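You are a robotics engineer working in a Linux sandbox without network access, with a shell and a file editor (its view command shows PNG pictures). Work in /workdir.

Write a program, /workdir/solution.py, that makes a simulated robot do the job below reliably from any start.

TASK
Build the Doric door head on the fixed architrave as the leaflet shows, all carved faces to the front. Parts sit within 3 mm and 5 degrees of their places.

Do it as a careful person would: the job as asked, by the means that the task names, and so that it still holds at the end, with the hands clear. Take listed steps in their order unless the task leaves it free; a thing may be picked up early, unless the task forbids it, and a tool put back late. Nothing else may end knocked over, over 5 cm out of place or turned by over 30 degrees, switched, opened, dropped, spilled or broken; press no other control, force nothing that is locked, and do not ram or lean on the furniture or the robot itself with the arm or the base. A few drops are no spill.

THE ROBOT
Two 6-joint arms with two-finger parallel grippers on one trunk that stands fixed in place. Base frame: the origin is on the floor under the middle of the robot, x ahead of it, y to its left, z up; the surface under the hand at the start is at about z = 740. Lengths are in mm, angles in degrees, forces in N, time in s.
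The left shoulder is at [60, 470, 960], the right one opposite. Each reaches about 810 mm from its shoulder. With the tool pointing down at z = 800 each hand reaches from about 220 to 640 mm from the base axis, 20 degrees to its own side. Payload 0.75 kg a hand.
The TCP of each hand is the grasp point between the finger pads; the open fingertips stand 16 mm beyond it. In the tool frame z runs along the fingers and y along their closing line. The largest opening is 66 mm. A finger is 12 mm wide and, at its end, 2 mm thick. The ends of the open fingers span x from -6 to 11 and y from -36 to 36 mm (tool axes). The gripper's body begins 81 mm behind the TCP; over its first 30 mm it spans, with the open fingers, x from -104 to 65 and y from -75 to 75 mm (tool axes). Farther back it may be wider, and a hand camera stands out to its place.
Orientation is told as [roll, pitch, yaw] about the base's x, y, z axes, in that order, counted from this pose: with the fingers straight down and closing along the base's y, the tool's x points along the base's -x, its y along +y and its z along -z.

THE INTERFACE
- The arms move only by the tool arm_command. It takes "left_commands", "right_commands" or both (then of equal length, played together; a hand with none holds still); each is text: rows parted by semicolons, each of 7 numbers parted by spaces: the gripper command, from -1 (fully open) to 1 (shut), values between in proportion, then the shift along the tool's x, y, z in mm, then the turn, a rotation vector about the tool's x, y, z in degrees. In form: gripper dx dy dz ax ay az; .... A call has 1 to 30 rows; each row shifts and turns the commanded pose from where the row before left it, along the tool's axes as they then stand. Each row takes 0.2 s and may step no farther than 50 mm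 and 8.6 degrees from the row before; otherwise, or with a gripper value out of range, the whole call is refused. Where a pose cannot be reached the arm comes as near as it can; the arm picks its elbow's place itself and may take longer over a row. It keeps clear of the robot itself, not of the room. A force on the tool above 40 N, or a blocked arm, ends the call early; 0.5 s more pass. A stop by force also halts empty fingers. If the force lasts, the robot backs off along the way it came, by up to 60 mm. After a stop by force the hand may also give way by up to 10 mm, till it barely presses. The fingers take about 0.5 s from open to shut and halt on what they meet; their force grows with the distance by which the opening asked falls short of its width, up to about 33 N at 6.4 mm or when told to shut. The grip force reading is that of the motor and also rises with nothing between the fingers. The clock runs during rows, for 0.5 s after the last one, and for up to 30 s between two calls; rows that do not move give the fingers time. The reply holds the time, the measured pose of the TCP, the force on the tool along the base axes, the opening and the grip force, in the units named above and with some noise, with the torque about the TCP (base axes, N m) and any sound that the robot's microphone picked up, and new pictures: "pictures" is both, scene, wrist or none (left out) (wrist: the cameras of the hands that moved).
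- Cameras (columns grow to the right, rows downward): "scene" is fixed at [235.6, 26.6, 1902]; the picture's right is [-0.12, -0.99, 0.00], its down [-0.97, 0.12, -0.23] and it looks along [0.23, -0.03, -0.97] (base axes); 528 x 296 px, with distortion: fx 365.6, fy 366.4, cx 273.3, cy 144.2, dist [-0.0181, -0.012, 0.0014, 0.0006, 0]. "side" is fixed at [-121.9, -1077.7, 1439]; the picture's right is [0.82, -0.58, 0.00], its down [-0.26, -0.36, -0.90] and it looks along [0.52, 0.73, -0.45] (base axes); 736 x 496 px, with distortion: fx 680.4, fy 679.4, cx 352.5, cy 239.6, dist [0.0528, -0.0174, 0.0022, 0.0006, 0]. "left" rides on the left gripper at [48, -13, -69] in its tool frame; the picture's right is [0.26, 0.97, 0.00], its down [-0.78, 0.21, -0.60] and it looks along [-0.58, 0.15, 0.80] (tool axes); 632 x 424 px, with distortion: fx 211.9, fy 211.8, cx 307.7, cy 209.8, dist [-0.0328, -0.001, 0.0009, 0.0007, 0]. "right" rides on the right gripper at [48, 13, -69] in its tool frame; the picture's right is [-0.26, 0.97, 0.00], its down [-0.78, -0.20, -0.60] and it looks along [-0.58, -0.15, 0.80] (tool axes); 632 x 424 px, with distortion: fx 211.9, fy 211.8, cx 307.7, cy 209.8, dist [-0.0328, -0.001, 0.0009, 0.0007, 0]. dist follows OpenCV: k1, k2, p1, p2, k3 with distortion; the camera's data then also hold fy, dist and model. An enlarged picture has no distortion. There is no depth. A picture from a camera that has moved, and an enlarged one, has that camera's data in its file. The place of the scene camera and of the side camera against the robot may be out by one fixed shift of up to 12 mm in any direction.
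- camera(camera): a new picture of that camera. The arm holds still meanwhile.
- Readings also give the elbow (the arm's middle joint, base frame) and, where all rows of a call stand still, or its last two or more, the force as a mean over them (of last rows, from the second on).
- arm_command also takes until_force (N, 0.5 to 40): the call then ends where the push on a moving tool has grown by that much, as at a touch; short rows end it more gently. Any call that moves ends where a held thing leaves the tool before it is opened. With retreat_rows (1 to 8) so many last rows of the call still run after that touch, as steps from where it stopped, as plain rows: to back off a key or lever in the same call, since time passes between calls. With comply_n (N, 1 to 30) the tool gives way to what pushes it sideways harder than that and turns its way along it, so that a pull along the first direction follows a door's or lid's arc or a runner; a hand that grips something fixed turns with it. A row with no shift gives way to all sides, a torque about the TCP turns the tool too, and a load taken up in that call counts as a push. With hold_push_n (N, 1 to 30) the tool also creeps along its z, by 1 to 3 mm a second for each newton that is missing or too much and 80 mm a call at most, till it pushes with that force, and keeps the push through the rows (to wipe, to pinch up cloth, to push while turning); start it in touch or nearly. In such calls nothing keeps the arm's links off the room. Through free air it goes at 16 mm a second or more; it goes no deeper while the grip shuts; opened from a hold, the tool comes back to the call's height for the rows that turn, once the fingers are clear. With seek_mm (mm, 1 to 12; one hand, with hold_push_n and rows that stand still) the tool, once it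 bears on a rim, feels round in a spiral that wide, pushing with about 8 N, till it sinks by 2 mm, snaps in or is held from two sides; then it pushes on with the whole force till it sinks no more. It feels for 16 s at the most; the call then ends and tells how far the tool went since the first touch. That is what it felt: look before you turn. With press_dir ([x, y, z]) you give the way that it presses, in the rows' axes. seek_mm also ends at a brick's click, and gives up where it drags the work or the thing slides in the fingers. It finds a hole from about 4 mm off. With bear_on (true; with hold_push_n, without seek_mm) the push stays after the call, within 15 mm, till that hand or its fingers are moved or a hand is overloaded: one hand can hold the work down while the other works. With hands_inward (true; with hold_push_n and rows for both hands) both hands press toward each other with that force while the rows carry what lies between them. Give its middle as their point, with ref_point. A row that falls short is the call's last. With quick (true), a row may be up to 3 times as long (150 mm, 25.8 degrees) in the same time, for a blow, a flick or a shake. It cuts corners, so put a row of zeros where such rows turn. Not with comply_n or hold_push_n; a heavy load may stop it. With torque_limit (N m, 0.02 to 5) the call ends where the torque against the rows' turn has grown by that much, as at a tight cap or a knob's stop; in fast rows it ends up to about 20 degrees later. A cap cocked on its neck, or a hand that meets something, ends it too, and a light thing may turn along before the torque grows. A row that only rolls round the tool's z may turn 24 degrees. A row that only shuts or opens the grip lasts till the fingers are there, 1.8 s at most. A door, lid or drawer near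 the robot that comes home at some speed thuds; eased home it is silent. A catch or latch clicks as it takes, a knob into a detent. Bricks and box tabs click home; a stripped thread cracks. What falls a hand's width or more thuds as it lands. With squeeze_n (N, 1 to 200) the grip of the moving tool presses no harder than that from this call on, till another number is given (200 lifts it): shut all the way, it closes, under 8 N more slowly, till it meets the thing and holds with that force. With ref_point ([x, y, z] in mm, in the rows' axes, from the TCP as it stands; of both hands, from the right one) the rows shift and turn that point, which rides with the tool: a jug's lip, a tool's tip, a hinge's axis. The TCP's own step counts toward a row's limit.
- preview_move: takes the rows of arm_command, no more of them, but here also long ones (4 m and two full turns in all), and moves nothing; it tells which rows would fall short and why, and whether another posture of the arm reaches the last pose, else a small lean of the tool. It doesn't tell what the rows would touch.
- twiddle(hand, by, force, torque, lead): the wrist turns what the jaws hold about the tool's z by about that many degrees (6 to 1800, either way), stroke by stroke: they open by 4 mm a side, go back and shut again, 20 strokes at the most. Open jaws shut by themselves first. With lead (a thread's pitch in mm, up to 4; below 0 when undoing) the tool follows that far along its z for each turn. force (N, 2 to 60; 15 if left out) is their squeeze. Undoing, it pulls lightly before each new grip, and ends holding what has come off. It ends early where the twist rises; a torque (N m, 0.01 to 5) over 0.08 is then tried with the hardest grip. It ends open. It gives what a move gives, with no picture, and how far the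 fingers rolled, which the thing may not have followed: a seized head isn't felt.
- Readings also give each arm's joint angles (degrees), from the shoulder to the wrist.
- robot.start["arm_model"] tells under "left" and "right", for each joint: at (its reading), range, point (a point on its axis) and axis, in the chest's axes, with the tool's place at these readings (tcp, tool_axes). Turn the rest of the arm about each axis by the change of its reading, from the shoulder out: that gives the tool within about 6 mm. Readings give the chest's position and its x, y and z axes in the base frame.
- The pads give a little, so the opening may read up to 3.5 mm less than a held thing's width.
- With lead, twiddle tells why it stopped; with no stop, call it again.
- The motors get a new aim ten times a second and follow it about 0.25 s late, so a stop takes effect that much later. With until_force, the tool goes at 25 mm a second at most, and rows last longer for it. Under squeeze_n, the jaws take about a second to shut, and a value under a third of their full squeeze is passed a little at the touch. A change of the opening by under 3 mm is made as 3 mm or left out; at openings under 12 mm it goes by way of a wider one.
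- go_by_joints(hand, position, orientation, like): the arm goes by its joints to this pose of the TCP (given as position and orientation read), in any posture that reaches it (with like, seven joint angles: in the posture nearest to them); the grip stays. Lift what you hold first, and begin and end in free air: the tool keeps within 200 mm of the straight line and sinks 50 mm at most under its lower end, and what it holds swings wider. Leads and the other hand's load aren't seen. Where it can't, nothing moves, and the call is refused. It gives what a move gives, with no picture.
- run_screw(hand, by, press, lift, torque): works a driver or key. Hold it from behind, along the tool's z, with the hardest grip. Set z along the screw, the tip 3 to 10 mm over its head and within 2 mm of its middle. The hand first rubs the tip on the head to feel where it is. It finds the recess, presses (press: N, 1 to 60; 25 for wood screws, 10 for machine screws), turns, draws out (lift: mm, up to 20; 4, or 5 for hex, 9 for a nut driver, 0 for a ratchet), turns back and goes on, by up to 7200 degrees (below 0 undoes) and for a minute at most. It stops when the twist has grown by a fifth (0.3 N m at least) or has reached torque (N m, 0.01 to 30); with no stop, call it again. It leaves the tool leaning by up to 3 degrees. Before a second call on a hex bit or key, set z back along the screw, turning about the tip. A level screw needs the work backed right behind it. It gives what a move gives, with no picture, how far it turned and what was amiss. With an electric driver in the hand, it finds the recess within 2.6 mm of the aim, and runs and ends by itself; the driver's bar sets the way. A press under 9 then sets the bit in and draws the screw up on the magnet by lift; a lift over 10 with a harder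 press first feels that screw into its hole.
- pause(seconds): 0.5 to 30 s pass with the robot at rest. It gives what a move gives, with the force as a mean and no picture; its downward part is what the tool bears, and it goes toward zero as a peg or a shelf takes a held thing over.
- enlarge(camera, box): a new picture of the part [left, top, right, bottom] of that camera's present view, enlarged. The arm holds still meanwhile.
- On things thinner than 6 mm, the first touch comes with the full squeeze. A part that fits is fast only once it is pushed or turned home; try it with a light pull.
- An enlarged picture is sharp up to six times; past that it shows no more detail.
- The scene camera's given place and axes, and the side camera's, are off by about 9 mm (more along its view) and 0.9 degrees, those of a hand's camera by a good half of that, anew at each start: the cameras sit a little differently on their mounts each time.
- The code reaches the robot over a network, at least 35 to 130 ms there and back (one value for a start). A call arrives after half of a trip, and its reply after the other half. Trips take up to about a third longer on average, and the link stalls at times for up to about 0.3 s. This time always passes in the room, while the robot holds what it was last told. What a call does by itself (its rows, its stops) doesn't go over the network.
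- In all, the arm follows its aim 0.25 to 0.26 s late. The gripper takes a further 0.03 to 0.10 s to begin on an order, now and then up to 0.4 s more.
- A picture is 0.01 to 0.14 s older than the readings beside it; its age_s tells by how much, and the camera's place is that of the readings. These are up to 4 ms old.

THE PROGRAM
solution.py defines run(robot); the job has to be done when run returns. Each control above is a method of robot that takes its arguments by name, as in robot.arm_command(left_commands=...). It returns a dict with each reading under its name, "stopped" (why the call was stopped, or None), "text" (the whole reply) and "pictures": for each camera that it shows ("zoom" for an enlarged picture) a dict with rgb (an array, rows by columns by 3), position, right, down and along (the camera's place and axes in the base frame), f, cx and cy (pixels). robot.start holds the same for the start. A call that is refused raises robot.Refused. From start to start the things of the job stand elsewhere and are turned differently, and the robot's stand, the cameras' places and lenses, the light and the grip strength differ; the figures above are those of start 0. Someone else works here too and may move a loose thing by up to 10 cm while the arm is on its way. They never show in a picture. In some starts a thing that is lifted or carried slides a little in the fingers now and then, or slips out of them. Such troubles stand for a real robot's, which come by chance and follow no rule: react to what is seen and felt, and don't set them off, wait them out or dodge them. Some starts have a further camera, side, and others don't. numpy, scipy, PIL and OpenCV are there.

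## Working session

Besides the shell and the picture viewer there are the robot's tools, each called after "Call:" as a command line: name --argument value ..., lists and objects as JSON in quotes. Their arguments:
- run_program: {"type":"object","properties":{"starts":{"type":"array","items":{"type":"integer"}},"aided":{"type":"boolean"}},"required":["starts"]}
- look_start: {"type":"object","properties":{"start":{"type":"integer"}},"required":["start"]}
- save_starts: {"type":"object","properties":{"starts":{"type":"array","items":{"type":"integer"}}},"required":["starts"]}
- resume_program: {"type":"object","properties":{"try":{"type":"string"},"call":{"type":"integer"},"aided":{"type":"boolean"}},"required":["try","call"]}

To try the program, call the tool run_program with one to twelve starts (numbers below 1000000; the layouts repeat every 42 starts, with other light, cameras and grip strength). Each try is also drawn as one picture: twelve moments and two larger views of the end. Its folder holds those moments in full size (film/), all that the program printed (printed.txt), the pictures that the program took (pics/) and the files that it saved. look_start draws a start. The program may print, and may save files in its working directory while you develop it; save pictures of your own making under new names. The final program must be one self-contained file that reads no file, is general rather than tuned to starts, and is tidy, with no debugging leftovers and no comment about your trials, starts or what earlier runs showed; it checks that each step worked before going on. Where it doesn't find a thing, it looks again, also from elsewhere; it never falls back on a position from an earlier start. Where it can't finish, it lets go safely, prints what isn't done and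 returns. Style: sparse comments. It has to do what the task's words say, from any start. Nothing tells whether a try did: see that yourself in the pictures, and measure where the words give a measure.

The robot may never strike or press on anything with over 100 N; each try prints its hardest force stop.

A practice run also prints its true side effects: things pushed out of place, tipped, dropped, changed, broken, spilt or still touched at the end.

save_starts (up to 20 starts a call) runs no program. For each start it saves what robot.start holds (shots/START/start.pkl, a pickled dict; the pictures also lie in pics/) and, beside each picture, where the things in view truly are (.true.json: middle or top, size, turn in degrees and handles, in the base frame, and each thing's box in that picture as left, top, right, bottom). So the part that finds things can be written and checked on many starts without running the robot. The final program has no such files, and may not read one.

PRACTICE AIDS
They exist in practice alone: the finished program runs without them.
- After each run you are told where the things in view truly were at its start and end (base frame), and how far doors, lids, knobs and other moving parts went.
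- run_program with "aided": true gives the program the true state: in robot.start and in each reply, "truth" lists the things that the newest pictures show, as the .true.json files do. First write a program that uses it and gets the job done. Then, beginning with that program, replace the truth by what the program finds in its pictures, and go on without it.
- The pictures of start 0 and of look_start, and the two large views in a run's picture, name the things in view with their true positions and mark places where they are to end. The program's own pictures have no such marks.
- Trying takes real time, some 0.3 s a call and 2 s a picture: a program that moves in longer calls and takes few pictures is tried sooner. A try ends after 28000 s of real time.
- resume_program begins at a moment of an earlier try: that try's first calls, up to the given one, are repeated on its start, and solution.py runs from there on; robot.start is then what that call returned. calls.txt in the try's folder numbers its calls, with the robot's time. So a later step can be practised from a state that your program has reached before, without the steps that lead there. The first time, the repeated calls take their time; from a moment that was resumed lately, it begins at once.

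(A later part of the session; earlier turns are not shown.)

```bash
cd /workdir; ls; ls src dev runs; cat src/geometry.py src/shapes.py
```

```text
dev
mont.py
ortho.py
pics
runs
shots
solution.py
src
start0
v
dev:
__pycache__
ba.py
ba0.pkl
ba1.pkl
ba2.pkl
dims.py
kin.py
rig.py
show.py
spy.py
vis.py

runs:
002_start0
003_start1
004_start0
005_start0
005_start1
006_start0
007_start0
007_start1
008_start0
009_start6
010_start0
010_start12
010_start8
010_start9

src:
__pycache__
arms.py
geometry.py
overhead.py
shapes.py
vision.py
from itertools import product

import cv2
import numpy as np
from scipy.spatial import ConvexHull, cKDTree

RAD = np.pi / 180
DOWN = np.diag([-1.0, 1.0, -1.0])
UP = np.array([0.0, 0.0, 1.0])
TABLE_Z = 740.0


# ---------------------------------------------------------------- poses (4 x 4, mm and degrees)

def vec(*a):
    return np.array(a, float)


def norm(v, axis=-1):
    return np.linalg.norm(v, axis=axis)


def unit(v):
    return v / norm(v)[..., None]


def rot(v):
    return cv2.Rodrigues(np.asarray(v, float) * RAD)[0]


def rotvec(R):
    v = vec(R[2, 1] - R[1, 2], R[0, 2] - R[2, 0], R[1, 0] - R[0, 1]) / 2
    sin, cos = norm(v), (np.trace(R) - 1) / 2
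    if cos < -0.999:
        return cv2.Rodrigues(np.ascontiguousarray(R))[0].ravel() / RAD
    return v * np.arctan2(sin, cos) / RAD / max(sin, 1e-12)


def rx(deg):
    return rot((deg, 0, 0))


def ry(deg):
    return rot((0, deg, 0))


def rz(deg):
    return rot((0, 0, deg))


def pose(R=None, p=(0, 0, 0)):
    T = np.eye(4)
    if R is not None:
        T[:3, :3] = R
    T[:3, 3] = p
    return T


def at(x=0.0, y=0.0, z=0.0):
    return pose(None, (x, y, z))


def inv(T):
    return pose(T[:3, :3].T, -T[:3, :3].T @ T[:3, 3])


def apply(T, P):
    return P @ T[:3, :3].T + T[:3, 3]


def raised(T, by):
    return at(z=by) @ T


def apart(A, B):
    return norm(A[:3, 3] - B[:3, 3]), norm(rotvec(A[:3, :3].T @ B[:3, :3]))


def blend(A, B, s):
    return pose(A[:3, :3] @ rot(s * rotvec(A[:3, :3].T @ B[:3, :3])), (1 - s) * A[:3, 3] + s * B[:3, 3])


def nudge(T, d, about):
    """T shifted by d[:3] and turned by d[3:] about a point."""
    R = rot(d[3:])
    return pose(R @ T[:3, :3], about + R @ (T[:3, 3] - about) + d[:3])


def offset(T, T0, about):
    """The nudge that takes T0 to T."""
    D = T @ inv(T0)
    return np.r_[apply(D, about) - about, rotvec(D[:3, :3])]


def spread(mm, deg):
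    return np.diag(np.r_[np.broadcast_to(mm, 3), np.broadcast_to(deg, 3)] ** 2.0)


class Chain:
    """An arm's joints: azimuth, shoulder, elbow, forearm roll, wrist pitch, wrist roll."""
    UPPER, FORE, HAND, CRANK = 305.94, 300.0, 199.7, 11.31
    LOW = vec(-115, -90, 30, -150, 14, -165)
    HIGH = vec(115, 66, 160, 150, 118, 165)
    FLANGE = np.array([[0, 0, 1.0], [0, 1, 0], [-1, 0, 0]])

    def __init__(self, shoulder):
        self.shoulder = shoulder

    def frames(self, q):
        R1 = rz(q[0])
        elbow = self.shoulder + R1 @ ry(q[1] + self.CRANK)[:, 2] * self.UPPER
        R3 = R1 @ ry(q[1] + q[2] - 90)
        wrist = elbow + R3[:, 0] * self.FORE
        R4 = R3 @ rx(q[3])
        R5 = R4 @ ry(q[4])
        T = pose(R5 @ rx(q[5]) @ self.FLANGE, wrist + R5[:, 0] * self.HAND)
        axes = np.array([UP, R1[:, 1], R1[:, 1], R3[:, 0], R4[:, 1], R5[:, 0]])
        return T, np.array([self.shoulder, self.shoulder, elbow, wrist, wrist, wrist]), axes

    def tool(self, q):
        return self.frames(q)[0]

    def jacobian(self, q, about):
        _, points, axes = self.frames(q)
        return np.vstack([np.cross(axes, about - points).T * RAD, axes.T])

    def joints(self, T):
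        w = T[:3, 3] - T[:3, 2] * self.HAND - self.shoulder
        azimuth = np.arctan2(w[1], w[0]) / RAD
        bend = np.arccos(np.clip((w @ w - self.UPPER ** 2 - self.FORE ** 2) / (2 * self.UPPER * self.FORE), -1, 1))
        lean = np.arctan2(np.hypot(w[0], w[1]), w[2])
        lean -= np.arctan2(self.FORE * np.sin(bend), self.UPPER + self.FORE * np.cos(bend))
        M = (rz(azimuth) @ ry((lean + bend) / RAD - 90)).T @ T[:3, :3] @ self.FLANGE.T
        hand = vec(np.arctan2(M[1, 0], -M[2, 0]), np.arccos(np.clip(M[0, 0], -1, 1)), np.arctan2(M[0, 1], M[0, 2]))
        return np.r_[azimuth, lean / RAD - self.CRANK, bend / RAD + self.CRANK, hand / RAD]

    def allows(self, q):
        return bool(((q > self.LOW) & (q < self.HIGH)).all())
from geometry import *


# ---------------------------------------------------------------- part models (x across, front towards -y, z up)

TABLE, CREAM, TAN, BRICK, WALNUT, PAPER, ROBOT, UNKNOWN = range(8)
REDNESS = vec(0.0, 0.22, 0.34, 0.6, 0.5, 0.17, 0.0, 0.0)


def inset(poly, by):
    d = unit(np.roll(poly, -1, 0) - poly)
    n = np.c_[-d[:, 1], d[:, 0]]
    n *= np.sign((n * (poly.mean(0) - poly)).sum())
    m = np.roll(n, 1, 0)
    return poly + by * (n + m) / (1 + (n * m).sum(1))[:, None]


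def prism(poly, z0, z1, top=0.0, foot=0.0):
    poly = np.array(poly, float)
    rings = [(poly, z0 + foot), (poly, z1 - top)] + [(inset(poly, c), z) for c, z in ((foot, z0), (top, z1)) if c]
    return np.vstack([np.c_[ring, np.full(len(ring), z)] for ring, z in rings])


def box(x0, x1, y0, y1, z0, z1, top=0.0, foot=0.0):
    return prism([(x0, y0), (x1, y0), (x1, y1), (x0, y1)], z0, z1, top, foot)


def circle(x, y, r, n=12):
    a = np.arange(n) * 2 * np.pi / n
    return np.c_[x + r * np.cos(a), y + r * np.sin(a)]


def hull2(points):
    return cv2.convexHull(np.round(points).astype('i4'))


class Shape:
    """A union of convex pieces, with points along its creases."""

    def __init__(self, *groups, edges=True):
        self.pieces = [np.array(v, float) for _, pieces in groups for v in pieces]
        self.stuff = [stuff for stuff, pieces in groups for _ in pieces]
        hulls = [ConvexHull(v) for v in self.pieces]
        self.planes = [h.equations[np.unique(h.equations.round(4), axis=0, return_index=True)[1]].astype('f4')
                       for h in hulls]
        self.corners = np.vstack(self.pieces)
        self.lo, self.hi = self.corners.min(0), self.corners.max(0)
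        self.middle = (self.lo + self.hi) / 2
        if edges:
            self.trace(hulls)

    def depth(self, P):
        return np.min([(P @ p[:, :3].T + p[:, 3]).max(-1) for p in self.planes], 0)

    def trace(self, hulls):
        rows = []
        for h in hulls:
            for f, k in product(range(len(h.simplices)), range(3)):
                n1, n2 = h.equations[f, :3], h.equations[h.neighbors[f, k], :3]
                if h.neighbors[f, k] > f and n1 @ n2 < 0.9999:
                    a, b = h.points[np.delete(h.simplices[f], k)]
                    length = norm(b - a)
                    s = np.arange(int(length / (0.6 if length < 100 else 1.5)) + 1)
                    rows.append(np.c_[a + np.outer((s + 0.5) / len(s), b - a),
                                      np.tile([*unit(b - a), *n1, *n2, length / len(s)], (len(s), 1)),
                                      (s * 0.618034 + 0.37 * len(rows)) % 1])
        e = np.vstack(rows)
        u, v = e[:, 6:9], np.cross(e[:, 3:6], e[:, 6:9])
        solid = sum((self.depth(e[:, :3] + 0.1 * (np.cos(w) * u + np.sin(w) * v)) < 0).astype(int)
                    for w in (np.arange(24) + 0.5) * np.pi / 12)
        smooth = (u * e[:, 9:12]).sum(1) > 0.82
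        keep = np.where(smooth, solid <= 12, (np.abs(solid - 12) > 1) & (solid < 23))
        self.P, self.tangent, self.face1, self.face2 = np.split(e[keep, :12], 4, 1)
        self.share, self.lot, self.smooth = e[keep, 12], e[keep, 13], smooth[keep]

    def cast(self, origin, rays, reach, stuff):
        """Shortens `reach` along each ray to its first hit, noting what was hit."""
        with np.errstate(divide='ignore', invalid='ignore'):
            a, b = (self.lo - origin) / rays, (self.hi - origin) / rays
            near, far = np.minimum(a, b).max(1), np.maximum(a, b).min(1)
            some = np.flatnonzero((near <= far) & (far > 0) & (near < reach))
            if not len(some):
                return
            d, best, what = rays[some].astype('f4').T, reach[some], stuff[some]
            for p, m in zip(self.planes, self.stuff):
                slope = p[:, :3] @ d
                t = -(p[:, :3] @ origin + p[:, 3] + 0.02).astype('f4')[:, None] / slope
                near = np.where(slope < 0, t, -1e9).max(0)
                hit = (near < np.where(slope >= 0, t, 1e9).min(0)) & (near > 0) & (near < best)
                best[hit], what[hit] = near[hit], m
            reach[some], stuff[some] = best, what


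FRIEZE_Z, FRIEZE_H, BAND_H, SLOT_Z, CORONA_H = 57.0, 65.7, 35.0, 12.5, 17.0
TENONS = (-171.0, -57.0, 57.0, 171.0)
SLOTS = tuple(50.0 * (i - 3.5) for i in range(8))


def tenon(x, z):
    return box(x - 12, x + 12, -6, 6, z, z + 12, 1.5)


def pins(x, y, z):
    return [prism(circle(s * x, y, 4), z, z + 9, 1.5) for s in (-1, 1)]


def architrave():
    regulae = [box(x - 26, x + 26, -22.5, -19.25, 48.3, 50.8) for x in TENONS]
    return Shape((TAN, [box(-225, 225, -40.2, 40, 0, 16.8, 0.8)] + [tenon(x, FRIEZE_Z) for x in TENONS]),
                 (CREAM, [box(-199, 199, -19.25, 20, 16.8, 50.8), box(-204, 204, -25.1, 20, 50.8, FRIEZE_Z, 0.6)] + regulae))


def triglyph():
    h = FRIEZE_H
    bars = [prism([(a, -15.9), (a + 4.1, -20), (b - 4.1, -20), (b, -15.9)], 0, 56)
            for a, b in ((-26, -8.7), (-8.7, 8.7), (8.7, 26))]
    return Shape((BRICK, [box(-26, 26, 4.25, 20, 0, h), box(-19.65, 19.65, -4.25, 4.25, 0, h),
                          box(-26, 26, -15.9, -4.25, 0, h), box(-26, 26, -20, -15.9, 56, h), tenon(0, h)] + bars))


def panel():
    rosette = np.vstack([np.insert(circle(0, 32.5, r, 20), 1, y, 1) for r, y in ((22.4, -11), (19.8, -15.9))])
    tongues = [box(a, b, -3.95, 3.95, 0, 65, 0.8, 0.8) for a, b in ((-36.9, -29), (29, 36.9))]
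    return Shape((CREAM, [box(-30.55, 30.55, -11, 17.1, 0, 65, 0.8, 0.8), rosette] + tongues))


def band():
    pieces = [box(-205, 205, -11, 21, 0, BAND_H), box(-205, 205, -21, -11, 0, SLOT_Z)]
    for a, b in zip((None,) + SLOTS, SLOTS + (None,)):
        left = [(-205, -11), (-205, -21)] if a is None else [(a + 9.05, -11), (a + 5.9, -21)]
        right = [(205, -21), (205, -11)] if b is None else [(b - 5.9, -21), (b - 9.05, -11)]
        pieces.append(prism(left + right, SLOT_Z, BAND_H))
    return Shape((CREAM, pieces), (TAN, pins(150, 3, BAND_H)))


def dentil():
    tail = prism([(-5.2, -1), (5.2, -1), (8.55, 9.7), (-8.55, 9.7)], 0, 22.3, 0.8, 0.8)
    return Shape((WALNUT, [box(-14, 14, -17.8, 0, 0, 22.3, 0.8, 0.8), tail]))


def corona():
    return Shape((CREAM, [box(-212.5, 212.5, -29, 29, 0, CORONA_H, 0.8, 0.8)]), (TAN, pins(120, -4, CORONA_H)))


def crown():
    rings = [np.array([(x, y, z) for x in (e - 226.5, 226.5 - e) for y in (e - 28.5, 28.5)])
             for z, e in ((0, 13.5), (4, 13.2), (8, 12), (12, 9), (16, 3.5), (20, 0), (25, 0))]
    return Shape((BRICK, [np.vstack(rings[:2]), np.vstack(rings[1:3]), np.vstack(rings[2:])]))


def leaflet():
    card = [(x, y + t - 95, z) for x in (-210, 210) for y, z in ((0, 0), (153, 254)) for t in (0, 4)]
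    return Shape((PAPER, [card, box(-210, 210, -95, 95, 0, 3)]))


SHAPES = {make.__name__: make() for make in (architrave, triglyph, panel, band, dentil, corona, crown, leaflet)}


class Body:
    def __init__(self, kind, T=None, shape=None):
        self.kind, self.T, self.shape = kind, T, shape or SHAPES[kind]
        self.seat = None

    @property
    def middle(self):
        return apply(self.T, self.shape.middle)

    def moved(self, T):
        return Body(self.kind, T, self.shape)


def cast(bodies, origin, rays):
    reach, stuff = np.full(len(rays), 5000.0), np.full(len(rays), UNKNOWN)
    down = rays[:, 2] < -0.05
    t = (TABLE_Z - origin[2]) / rays[down, 2]
    x, y, _ = (origin + rays[down] * t[:, None]).T
    reach[down] = t + 40
    stuff[down] = np.where((x > 200) & (x < 950) & (np.abs(y) < 570), TABLE, UNKNOWN)
    for b in bodies:
        R = b.T[:3, :3]
        b.shape.cast((origin - b.T[:3, 3]) @ R, rays @ R, reach, stuff)
    return reach, stuff


def finger(s):
    blade = [(x, s * y, z) for x in (-5, 11) for y, z in ((-1, 18), (4, 18))]
    waist = [(x, s * y, -31) for x in (-26, 22) for y in (2, 20)]
    root = [(x, s * y, z) for x in (-30, 31) for y in (4, 29) for z in (-40, -56)]
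    slide = box(-20, 22, min(4 * s, 29 * s), max(4 * s, 29 * s), -75, -50)
    return Shape((ROBOT, [blade + waist, waist + root, slide]), edges=False)


FINGERS = {s: finger(s) for s in (-1, 1)}


def fingers(tool, opening):
    return [Body('finger', tool @ at(y=s * opening / 2), shape) for s, shape in FINGERS.items()]
```

```bash
cd /workdir; cat src/vision.py src/arms.py src/overhead.py
```

```text
from shapes import *


# ---------------------------------------------------------------- fitting the models to edges in pictures

def sample(image, where):
    where = where.astype('f4')
    return cv2.remap(image, where[..., 0], where[..., 1], cv2.INTER_LINEAR, borderMode=cv2.BORDER_REPLICATE)


def camera_pose(data):
    u, _, v = np.linalg.svd(np.array([data['right'], data['down'], data['along']]).T)
    return pose(u @ v, data['position'])


class Picture:
    def __init__(self, data):
        self.rgb, self.given = data['rgb'], camera_pose(data)
        self.size = np.array(self.rgb.shape[1::-1])
        self.f, self.c = vec(data['f'], data.get('fy', data['f'])), vec(data['cx'], data['cy'])
        self.dist = np.zeros(5) if data.get('dist') is None else np.array(data['dist'], float)
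        self.tone = cv2.GaussianBlur(np.sqrt(self.rgb.astype('f4') + 6), (0, 0), 0.8)
        self.gx, self.gy = (cv2.Scharr(self.tone, -1, a, b, scale=1 / 32) for a, b in ((1, 0), (0, 1)))
        self.red = 2 * np.log(self.tone[..., 0] / self.tone[..., 1])
        self.grain = max(0.025, float(np.median(norm(self.gx[::3, ::3]))))

    def project(self, Q):
        x, y = (Q[:, :2] / np.maximum(Q[:, 2:], 1.0)).T
        k1, k2, p1, p2, k3 = self.dist
        r = np.minimum(x * x + y * y, 1.3 * norm(self.c / self.f) ** 2)
        g = 1 + r * (k1 + r * (k2 + r * k3))
        return np.c_[x * g + 2 * p1 * x * y + p2 * (r + 2 * x * x), y * g + p1 * (r + 2 * y * y) + 2 * p2 * x * y] * self.f + self.c

    def inside(self, uv, border=3):
        return ((uv > border) & (uv < self.size - 1 - border)).all(1)


class Outline:
    """The edge points of some bodies that a picture should show."""

    def __init__(self, pic, C, bodies, others, spacing=4.0, most=400):
        self.pic, eye, parts = pic, C[:3, 3], []
        for k, b in enumerate(bodies):
            s, M = b.shape, inv(C) @ b.T
            Q = apply(M, s.P)
            uv = pic.project(Q)
            step = norm(pic.project(Q + s.tangent @ M[:3, :3].T) - uv)
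            view = s.P - inv(M)[:3, 3]
            rim = (view * s.face1).sum(1) * (view * s.face2).sum(1) < 0
            ok = (Q[:, 2] > 8) & pic.inside(uv) & (rim | ~s.smooth) & (step * Q[:, 2] > 0.15 * pic.f[0])
            share = step * s.share
            i = np.flatnonzero(ok & (s.lot < share / max(spacing, share[ok].sum() / (2.5 * most))))
            parts.append((np.full(len(i), k), s.P[i], s.tangent[i], apply(b.T, s.P[i]), s.tangent[i] @ b.T[:3, :3].T))
        who, P, tangent, X, t = (np.concatenate(c) for c in zip(*parts))
        rays, everything = unit(X - eye), list(bodies) + list(others)
        ok = cast(everything, eye, rays)[0] > norm(X - eye) - 0.4
        aside = unit(np.cross(t[ok], rays[ok])) * 2.5 / pic.f[0]
        sides = cast(everything, eye, np.vstack([rays[ok] - aside, rays[ok] + aside]))[1].reshape(2, -1)
        clear = (sides != ROBOT).all(0)
        ok[ok], sides = clear, sides[:, clear]
        self.who, self.P, self.tangent = who[ok], P[ok], tangent[ok]
        self.known, self.step = (sides != UNKNOWN).all(0), REDNESS[sides[1]] - REDNESS[sides[0]]
        self.place(C, bodies)

    def place(self, C, bodies):
        T = (inv(C) @ np.array([b.T for b in bodies]))[self.who]
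        self.Q = np.einsum('nij,nj->ni', T[:, :3, :3], self.P) + T[:, :3, 3]
        self.uv = self.pic.project(self.Q)
        t = self.pic.project(self.Q + 0.1 * np.einsum('nij,nj->ni', T[:, :3, :3], self.tangent)) - self.uv
        self.normal = np.c_[t[:, 1], -t[:, 0]] / (norm(t)[:, None] + 1e-12)

    def search(self, reach):
        """The best few picture edges across each point, and how well they suit it."""
        pic, n = self.pic, self.normal
        s = np.arange(-reach - 2, reach + 3)
        line = self.uv[:, None] + s[None, :, None] * n[:, None]
        t = 1.5 * np.c_[-n[:, 1], n[:, 0]][:, None]
        gx, gy = (sum(sample(g, line + k * t) for k in (-1, 0, 1)) / 3 for g in (pic.gx, pic.gy))
        nx, ny = n[:, 0, None, None], n[:, 1, None, None]
        across, along, red = norm(gx * nx + gy * ny), norm(gy * nx - gx * ny), sample(pic.red, line)
        a, m, b = across[:, 1:-3], across[:, 2:-2], across[:, 3:-1]
        peak = (m >= a) & (m > b) & (m > 2 * along[:, 2:-2]) & (m > 2 * pic.grain)
        miss = (red[:, 4:] - red[:, :-4] - 0.85 * self.step[:, None]) / (0.11 + 0.3 * np.abs(self.step[:, None]))
        suits = np.where(self.known[:, None], 0.15 + 0.85 * np.exp(-0.5 * miss ** 2), 0.6)
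        worth = peak * suits * m / (m + 5 * pic.grain)
        where = s[2:-2] + peak * 0.5 * (a - b) / np.minimum(a - 2 * m + b, -1e-9)
        top = np.argsort(-worth, 1)[:, :4]
        self.worth = np.take_along_axis(worth, top, 1)
        self.found = self.uv[:, None] + np.take_along_axis(where, top, 1)[..., None] * n[:, None]
        # parallel model edges close by compete for the same picture edge
        j = cKDTree(self.uv).query(self.uv, list(range(1, min(len(n), 12) + 1)))[1]
        to = self.uv[j] - self.uv[:, None]
        off = (to * n[:, None]).sum(2)
        beside = (np.abs((n[j] * n[:, None]).sum(2)) > 0.985) & (norm(to) < 20)
        self.rivals = np.c_[np.where(beside & (off < -0.5), off, -99).max(1), np.where(beside & (off > 0.5), off, 99).min(1)]

    def match(self, sigma):
        """Each point's distance to its edge and that match's weight."""
        d = ((self.found - self.uv[:, None]) * self.normal[:, None]).sum(2)
        near = np.exp(-0.5 * (d / sigma) ** 2)
        rivals = np.exp(-0.5 * ((d[..., None] - self.rivals[:, None]) / sigma) ** 2).sum(2)
        p = self.worth * near
        own = p * near / (near + rivals + 1e-12)
        self.fit = p.max(1)
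        return (own * d).sum(1) / (own.sum(1) + 1e-9), own.sum(1) / (p.sum(1) + 0.15)

    def pull(self):
        """Pixels along the normal per mm of motion, in the camera's axes."""
        n = self.normal * self.pic.f / self.Q[:, 2:]
        return np.c_[n, -(n * self.Q[:, :2]).sum(1) / self.Q[:, 2]]


class Fit:
    """Fits a camera's pose and those of some bodies to pictures taken from one place.

    `camera` and the values of `priors` are an expected pose and its covariance; bodies without one stay put.
    """

    def __init__(self, pics, C, camera, bodies, priors, others=(), sigmas=(2.5, 1.6, 1.0, 0.8), most=400):
        self.C, self.bodies = C, [b.moved(b.T) for b in bodies]
        for turn, sigma in enumerate(sigmas):
            if turn in (0, len(sigmas) // 2):
                self.outlines = [Outline(p, self.C, self.bodies, others, 4.0, most) for p in pics]
                self.outlines = [o for o in self.outlines if len(o.who)]
            for o in self.outlines:
                o.search(int(2.5 * sigma + 2))
            for _ in range(4):
                self.improve(sigma, camera, [priors.get(b) for b in bodies])
        count, hits = np.zeros(len(bodies)), np.zeros(len(bodies))
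        for o in self.outlines:
            o.match(0.9)
            count += np.bincount(o.who, minlength=len(bodies))
            hits += np.bincount(o.who, o.fit, len(bodies))
        self.score = hits.sum() / max(count.sum(), 1)
        self.T, self.count = {b: c.T for b, c in zip(bodies, self.bodies)}, dict(zip(bodies, count))
        self.scores = dict(zip(bodies, hits / np.maximum(count, 1)))

    def improve(self, sigma, camera, priors):
        free = [k for k, prior in enumerate(priors) if prior]
        poses = [self.C] + [self.bodies[k].T for k in free]
        middles = np.array([b.middle for b in self.bodies])
        pivots = [self.C[:3, 3]] + [middles[k] for k in free]
        H, g = np.zeros((6 * len(poses),) * 2), np.zeros(6 * len(poses))
        for o in self.outlines:
            d, w = o.match(sigma)
            pull, X = o.pull() @ self.C[:3, :3].T, apply(self.C, o.Q)
            own = np.c_[pull, np.cross(X - middles[o.who], pull) * RAD]
            J = np.hstack([-np.c_[pull, np.cross(X - pivots[0], pull) * RAD]] + [own * (o.who == k)[:, None] for k in free])
            w = w / (2 * max(sigma, 1.0)) ** 2
            H += J.T @ (J * w[:, None])
            g += J.T @ (w * d)
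        for i, (expected, cov) in enumerate([camera or (self.C, 1e-12 * np.eye(6))] + [priors[k] for k in free]):
            block, W = slice(6 * i, 6 * i + 6), np.linalg.inv(cov)
            H[block, block] += W
            g[block] -= W @ offset(poses[i], expected, pivots[i])
        self.cov = np.linalg.inv(H)
        poses = [nudge(T, d, about) for T, d, about in zip(poses, 1.2 * (self.cov @ g).reshape(-1, 6), pivots)]
        self.C = poses[0]
        for k, T in zip(free, poses[1:]):
            self.bodies[k].T = T
        for o in self.outlines:
            o.place(self.C, self.bodies)


def edge_maps(pic, blur, small):
    """Per edge direction: how much of an edge, and of a step in redness, lies near each pixel."""
    xx, xy, yy = ((a * b).sum(2) for a, b in ((pic.gx, pic.gx), (pic.gx, pic.gy), (pic.gy, pic.gy)))
    red_x, red_y = (cv2.Sobel(pic.red, -1, a, b, scale=1 / 8) for a, b in ((1, 0), (0, 1)))
    maps = []
    for w in np.arange(8, dtype='f4') * np.float32(np.pi / 8):
        c, s = np.cos(w), np.sin(w)
        power = np.maximum(c * c * xx + 2 * c * s * xy + s * s * yy, 0)
        facing = np.square(np.square(power / (xx + yy + 1e-9)))
        both = np.dstack([facing * power / (power + (6 * pic.grain) ** 2), facing * (c * red_x + s * red_y)])
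        both = cv2.resize(both, None, fx=1 / small, fy=1 / small, interpolation=cv2.INTER_AREA)
        edge, step = cv2.split(cv2.GaussianBlur(both, (0, 0), blur / small) * blur)
        maps.append(np.dstack([edge - cv2.blur(edge, (int(8 * blur / small) | 1,) * 2), np.clip(2.5 * step, -0.6, 0.6)]))
    return np.array(maps)


def rough_poses(pic, C, bodies, others, reach, rolls, backs, blur=3.0, keep=4):
    """Camera poses, panned by up to `reach` pixels, from which the bodies would look as pictured."""
    o = Outline(pic, C, bodies, others, 5.0, 120)
    if len(o.who) < 12:
        return []
    small = 2
    maps = edge_maps(pic, blur, small)
    some = np.random.default_rng(0).permutation(len(o.who))[:450]
    angle = np.round(np.arctan2(o.normal[some, 1], o.normal[some, 0]) / np.pi * 8).astype(int) % 16
    step = (o.step * o.known)[some] * np.where(angle < 8, 1, -1)
    Q, uv = o.Q[some], o.uv[some]
    z = unit(np.median(Q, 0))
    x = unit(np.cross([0, 1, 0], z))
    axes = np.array([x, np.cross(z, x), z])
    slopes = [(pic.project(Q @ rot(0.1 * a).T) - uv) * 10 for a in axes] + [pic.project(Q + z) - uv]
    g = np.arange(-int(reach / blur), int(reach / blur) + 1) * blur / pic.f[0] / RAD
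    pans = np.array([p for p in product(g, g) if np.hypot(*p) <= 1.05 * g[-1]])
    panned = (pans[:, :1, None] * slopes[0] + pans[:, 1:, None] * slopes[1]).astype('f4') / small
    h, w = maps.shape[1:3]
    found = []
    for roll, back in product(rolls, backs):
        u, v = (panned + ((uv + roll * slopes[2] + back * slopes[3] + 0.5) / small).astype('f4')).astype('i4').transpose(2, 0, 1)
        seen = (u >= 0) & (u < w) & (v >= 0) & (v < h)
        got = maps.reshape(-1, 2)[np.where(seen, (angle % 8 * h + v) * w + u, 0)]
        score = ((got[..., 0] + 3 * got[..., 1] * step) * seen).mean(1)
        found += [(score[i], *pans[i], roll, back) for i in np.argsort(-score)[:40]]
    best = []
    for f in np.array(sorted(found, reverse=True)):
        if len(best) < keep and all(norm(f[1:3] - other[1:3]) * RAD * pic.f[0] > 2.2 * blur for other in best):
            best.append(f)
    return [C @ inv(pose(rot(f[1:4] @ axes), f[4] * z)) for f in best]
from vision import *


# ---------------------------------------------------------------- the arms: calibration and control

class Setback(Exception):
    """A step didn't work; the state has to be looked at afresh."""


class Arm:
    """One arm. Its true tool pose is base * chain(readings + offsets), learnt from what its camera sees."""
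    OPEN = 66.0
    # joint offsets, camera mount, base, and joint errors that hold only near one posture
    DOUBT = np.r_[1.2, 1.2, 1.2, 2, 2, 2.5, [4] * 3, [0.6] * 3, 20, 20, 3, 0.3, 0.3, 1, 0.05, 0.08, 0.1, 0.12, 0.12, 0.12]

    def __init__(self, name, start):
        self.name, self.side = name, 1 if name == 'left' else -1
        self.chain = Chain(vec(60, 470 * self.side, 960))
        self.x, self.cov = np.zeros(24), np.diag(self.DOUBT ** 2)
        self.friction = vec(0.17, 0.85, 0.36, 0.13, 0.17, 0.17)
        self.opening, self.held, self.hold, self.known_aim = self.OPEN, None, None, False
        self.q = self.aim = None
        self.read(start)
        self.lens = inv(self.chain.tool(self.q)) @ camera_pose(start['pictures'][name])
        self.aim, self.bias, self.heading = self.q.copy(), np.zeros(6), np.zeros(6)

    def read(self, reply):
        roll, pitch, yaw = reply[self.name + '_orientation']
        q = self.chain.joints(pose(rz(yaw) @ ry(pitch) @ rx(roll) @ DOWN, reply[self.name + '_position']))
        if self.q is not None:
            self.forget(np.exp(-(np.abs(q - self.q).max() / 25) ** 2))
        self.q, self.gap, self.angles = q, reply[self.name + '_finger_gap'], reply[self.name + '_joint angles']

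    def forget(self, keep):
        scale = np.r_[np.ones(18), np.full(6, keep)]
        self.x, self.cov = self.x * scale, self.cov * np.outer(scale, scale) + np.diag((1 - scale ** 2) * self.DOUBT ** 2)

    def base(self):
        return nudge(np.eye(4), self.x[12:18], self.chain.shoulder)

    def tool(self, q=None):
        return self.base() @ self.chain.tool((self.q if q is None else q) + self.x[:6] + self.x[18:])

    def joints(self, T):
        return self.chain.joints(inv(self.base()) @ T) - self.x[:6] - self.x[18:]

    def mount(self):
        return nudge(self.lens, self.x[6:12], self.lens[:3, 3])

    def expect(self, q):
        """The camera's pose at these readings, its covariance and its slope against the calibration."""
        T = self.tool(q)
        C = T @ self.mount()
        J = self.chain.jacobian(q + self.x[:6], apply(inv(self.base()), C[:3, 3]))
        base = np.eye(6)
        base[:3, 3:] = np.cross(np.eye(3), C[:3, 3] - self.chain.shoulder).T * RAD
        H = np.hstack([J, np.kron(np.eye(2), T[:3, :3]), base, J])
        return C, H @ self.cov @ H.T + spread(0.15, 0.05), H

    def learn(self, q, seen, seen_cov):
        C, S, H = self.expect(q)
        gain = self.cov @ H.T @ np.linalg.inv(S)
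        change = gain @ offset(seen, C, C[:3, 3])
        self.x = self.x + change
        self.cov = self.cov - gain @ (S - seen_cov) @ gain.T + np.diag((0.04 * change) ** 2 + (0.002 * self.DOUBT) ** 2)

    def sag(self, q):
        _, points, _ = self.chain.frames(q)
        elbow, wrist = norm((points[2:4] - points[0])[:, :2])
        return vec(0, -0.0013 * elbow - 0.0018 * wrist, 0, 0, 0, 0)

    def lead(self, path):
        """The aims that draw the joints along a path against their friction."""
        aims, last = [], self.q.copy()
        for q in path:
            moves = np.abs(q - last) > 0.02
            self.heading = np.where(moves, np.sign(q - last), self.heading)
            last = np.where(moves, q, last)
            aims.append(q + self.bias + self.sag(q) + self.heading * self.friction)
        return aims

    def note_lag(self, before, heading):
        """Whatever a joint trails its aim by, beyond its friction, is put down to bias."""
        lag = self.aim - self.q - self.sag(self.q)
        error = (lag - self.bias) * self.heading - self.friction
        turned = (self.heading * heading < 0) & (np.abs(self.q - before) < 1.5)
        self.friction = np.clip(self.friction + turned * np.clip(0.3 * error, -0.06, 0.06), 0.04, vec(0.4, 1.3, 0.8, 0.4, 0.4, 0.4))
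        self.bias = lag - self.heading * self.friction

    def correction(self, error, about, weights):
        """Joint changes for a small error; joints that would have to turn round are left out where they can be."""
        J, e = weights[:, None] * self.chain.jacobian(self.q, about), weights * error
        best = (e @ e, np.zeros(6))
        for used in product((0, 1), repeat=6):
            A = J * used
            d = np.linalg.solve(A.T @ A + 0.3 * np.eye(6), A.T @ e)
            slop = (0.03 + 0.15 * self.friction * (d * self.heading < 0)) * norm(A, 0)
            cost = norm(A @ d - e) ** 2 + slop @ slop
            if cost < best[0]:
                best = (cost, d)
        return best[1]

    def rows(self, aims):
        rows, T = [], self.chain.tool(self.aim)
        for aim in aims:
            step = inv(T) @ self.chain.tool(aim)
            T = T @ step
            rows.append(' '.join('%.4f' % v for v in (1 - 2 * self.opening / self.OPEN, *step[:3, 3], *rotvec(step[:3, :3]))))
        return ';'.join(rows)


class Arms:
    def __init__(self, robot):
        self.robot = robot
        self.both = [Arm(name, robot.start) for name in ('left', 'right')]

    def read(self, reply):
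        for arm in self.both:
            arm.read(reply)
            if arm.held:
                arm.held.T = arm.tool() @ arm.hold
        return reply

    def take_aim(self, arm):
        """Makes the robot's commanded pose a known one again; for free air only."""
        if not arm.known_aim:
            aim = arm.q + arm.sag(arm.q)
            T = arm.chain.tool(aim)
            R = T[:3, :3] @ DOWN
            turns = vec(np.arctan2(R[2, 1], R[2, 2]), -np.arcsin(R[2, 0]), np.arctan2(R[1, 0], R[0, 0])) / RAD
            try:
                self.read(self.robot.go_by_joints(hand=arm.name, position=T[:3, 3].tolist(), orientation=turns.tolist(),
                                                  like=list(arm.angles)))
            except self.robot.Refused:
                return
            arm.aim, arm.bias, arm.heading, arm.known_aim = aim, np.zeros(6), np.zeros(6), True

    def send(self, aims, rest=1, **options):
        """Plays equally long lists of joint aims, cut into rows that the robot takes."""
        paths = {arm: [arm.aim] for arm in aims}
        for step in zip(*aims.values()):
            n = 1
            for (arm, path), aim in zip(paths.items(), step):
                mm, deg = apart(arm.chain.tool(path[-1]), arm.chain.tool(aim))
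                n = max(n, int(max(mm / 44, deg / 7.8, np.abs(aim - path[-1]).max() / 12)) + 1)
            for path, aim in zip(paths.values(), step):
                path += list(np.linspace(path[-1], aim, n + 1)[1:])
        paths = {arm: path[1:] + path[-1:] * rest for arm, path in paths.items()}
        for i in range(0, max(map(len, paths.values())), 30):
            rows = {arm.name + '_commands': arm.rows(path[i:i + 30]) for arm, path in paths.items()}
            reply = self.read(self.robot.arm_command(**rows, **options))
            for arm, path in paths.items():
                arm.aim = path[i:i + 30][-1]
            if reply['stopped']:
                for arm in paths:
                    arm.aim, arm.bias, arm.known_aim = arm.q + arm.sag(arm.q), np.zeros(6), False
                raise Setback('a move was stopped: %s' % reply['stopped'])

    def follow(self, paths, rest=1, free=True):
        """Follows joint paths; `free` tells that nothing is touched at the end."""
        before = {arm: (arm.q, arm.heading) for arm in paths}
        self.send({arm: arm.lead(path) for arm, path in paths.items()}, rest)
        if free:
            for arm in paths:
                arm.note_lag(*before[arm])

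    def glide(self, goals, step=12.0, **options):
        """Moves the tools along straight lines."""
        n = max(int(max(mm / step, deg / 6)) + 1 for mm, deg in (apart(arm.tool(), T) for arm, T in goals.items()))
        self.follow({arm: [arm.joints(blend(arm.tool(), T, (i + 1) / n)) for i in range(n)] for arm, T in goals.items()}, **options)

    def settle(self, goals, level, height, turn, points=None, tries=6):
        """Brings the tools to their goals within so many mm sideways and upwards and so many degrees."""
        weights = 1 / vec(level, level, height, turn, turn, turn)
        for attempt in range(tries + 1):
            paths = {}
            for arm, T in goals.items():
                about = apply(arm.tool(), points[arm] if points else np.zeros(3))
                error = offset(T, arm.tool(), about)
                if norm(error[:2]) > level or abs(error[2]) > height or norm(error[3:]) > 1.5 * turn:
                    d = arm.correction(error, about, weights)
                    paths[arm] = [arm.q + d]
            if not paths or attempt == tries:
                return not paths
            self.follow(paths)

    def grip(self, openings, wait=2):
        for arm, mm in openings.items():
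            arm.opening = float(np.clip(mm, 0, arm.OPEN))
        self.send({arm: [arm.aim] for arm in openings}, wait)
from arms import *


# ---------------------------------------------------------------- the view from above

FAR_X, LEFT_Y, DEPTH = 1040, 700, 900


def overhead(robot, fix):
    """Enlarged scene pictures, stitched into a view straight down with one pixel to the millimetre."""
    data = robot.camera(camera='scene')['pictures']['scene']
    wide = Picture(data)
    C = fix @ wide.given
    x, y, height = C[:3, 3] - TABLE_Z * UP
    axes = np.array([[0, -1, 0], [-1, 0, 0], [0, 0, -1.0]])
    K = np.array([[height, 0, LEFT_Y - y], [0, height, FAR_X - x], [0, 0, 1]])
    spots = np.array(list(product(range(200, 961, 20), range(-580, 581, 20), (TABLE_Z, TABLE_Z + 80))))
    uv = wide.project(apply(inv(C), spots))
    uv = uv[wide.inside(uv, 0)]
    tile, first = wide.size / 4, uv.min(0)
    views = [data]
    for cell in np.unique((uv - first) // (0.93 * tile), axis=0):
        corner = np.clip(first + 0.93 * tile * cell - 2, 0, wide.size - tile).astype(int)
        views.append(robot.enlarge(camera='scene', box=[*corner.tolist(), *(corner + tile).astype(int).tolist()])['pictures']['zoom'])
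    rgb = np.zeros((DEPTH, 2 * LEFT_Y, 3), np.uint8)
    for v in views:
        k = np.array([[v['f'], 0, v['cx']], [0, v.get('fy', v['f']), v['cy']], [0, 0, 1]])
        warp = K @ axes @ (fix @ camera_pose(v))[:3, :3] @ np.linalg.inv(k)
        cv2.warpPerspective(v['rgb'], warp, rgb.shape[1::-1], rgb, cv2.INTER_CUBIC, cv2.BORDER_TRANSPARENT)
    return Picture(dict(rgb=rgb, f=height, cx=K[0, 2], cy=K[1, 2], position=C[:3, 3], right=axes[0], down=axes[1], along=axes[2]))
```

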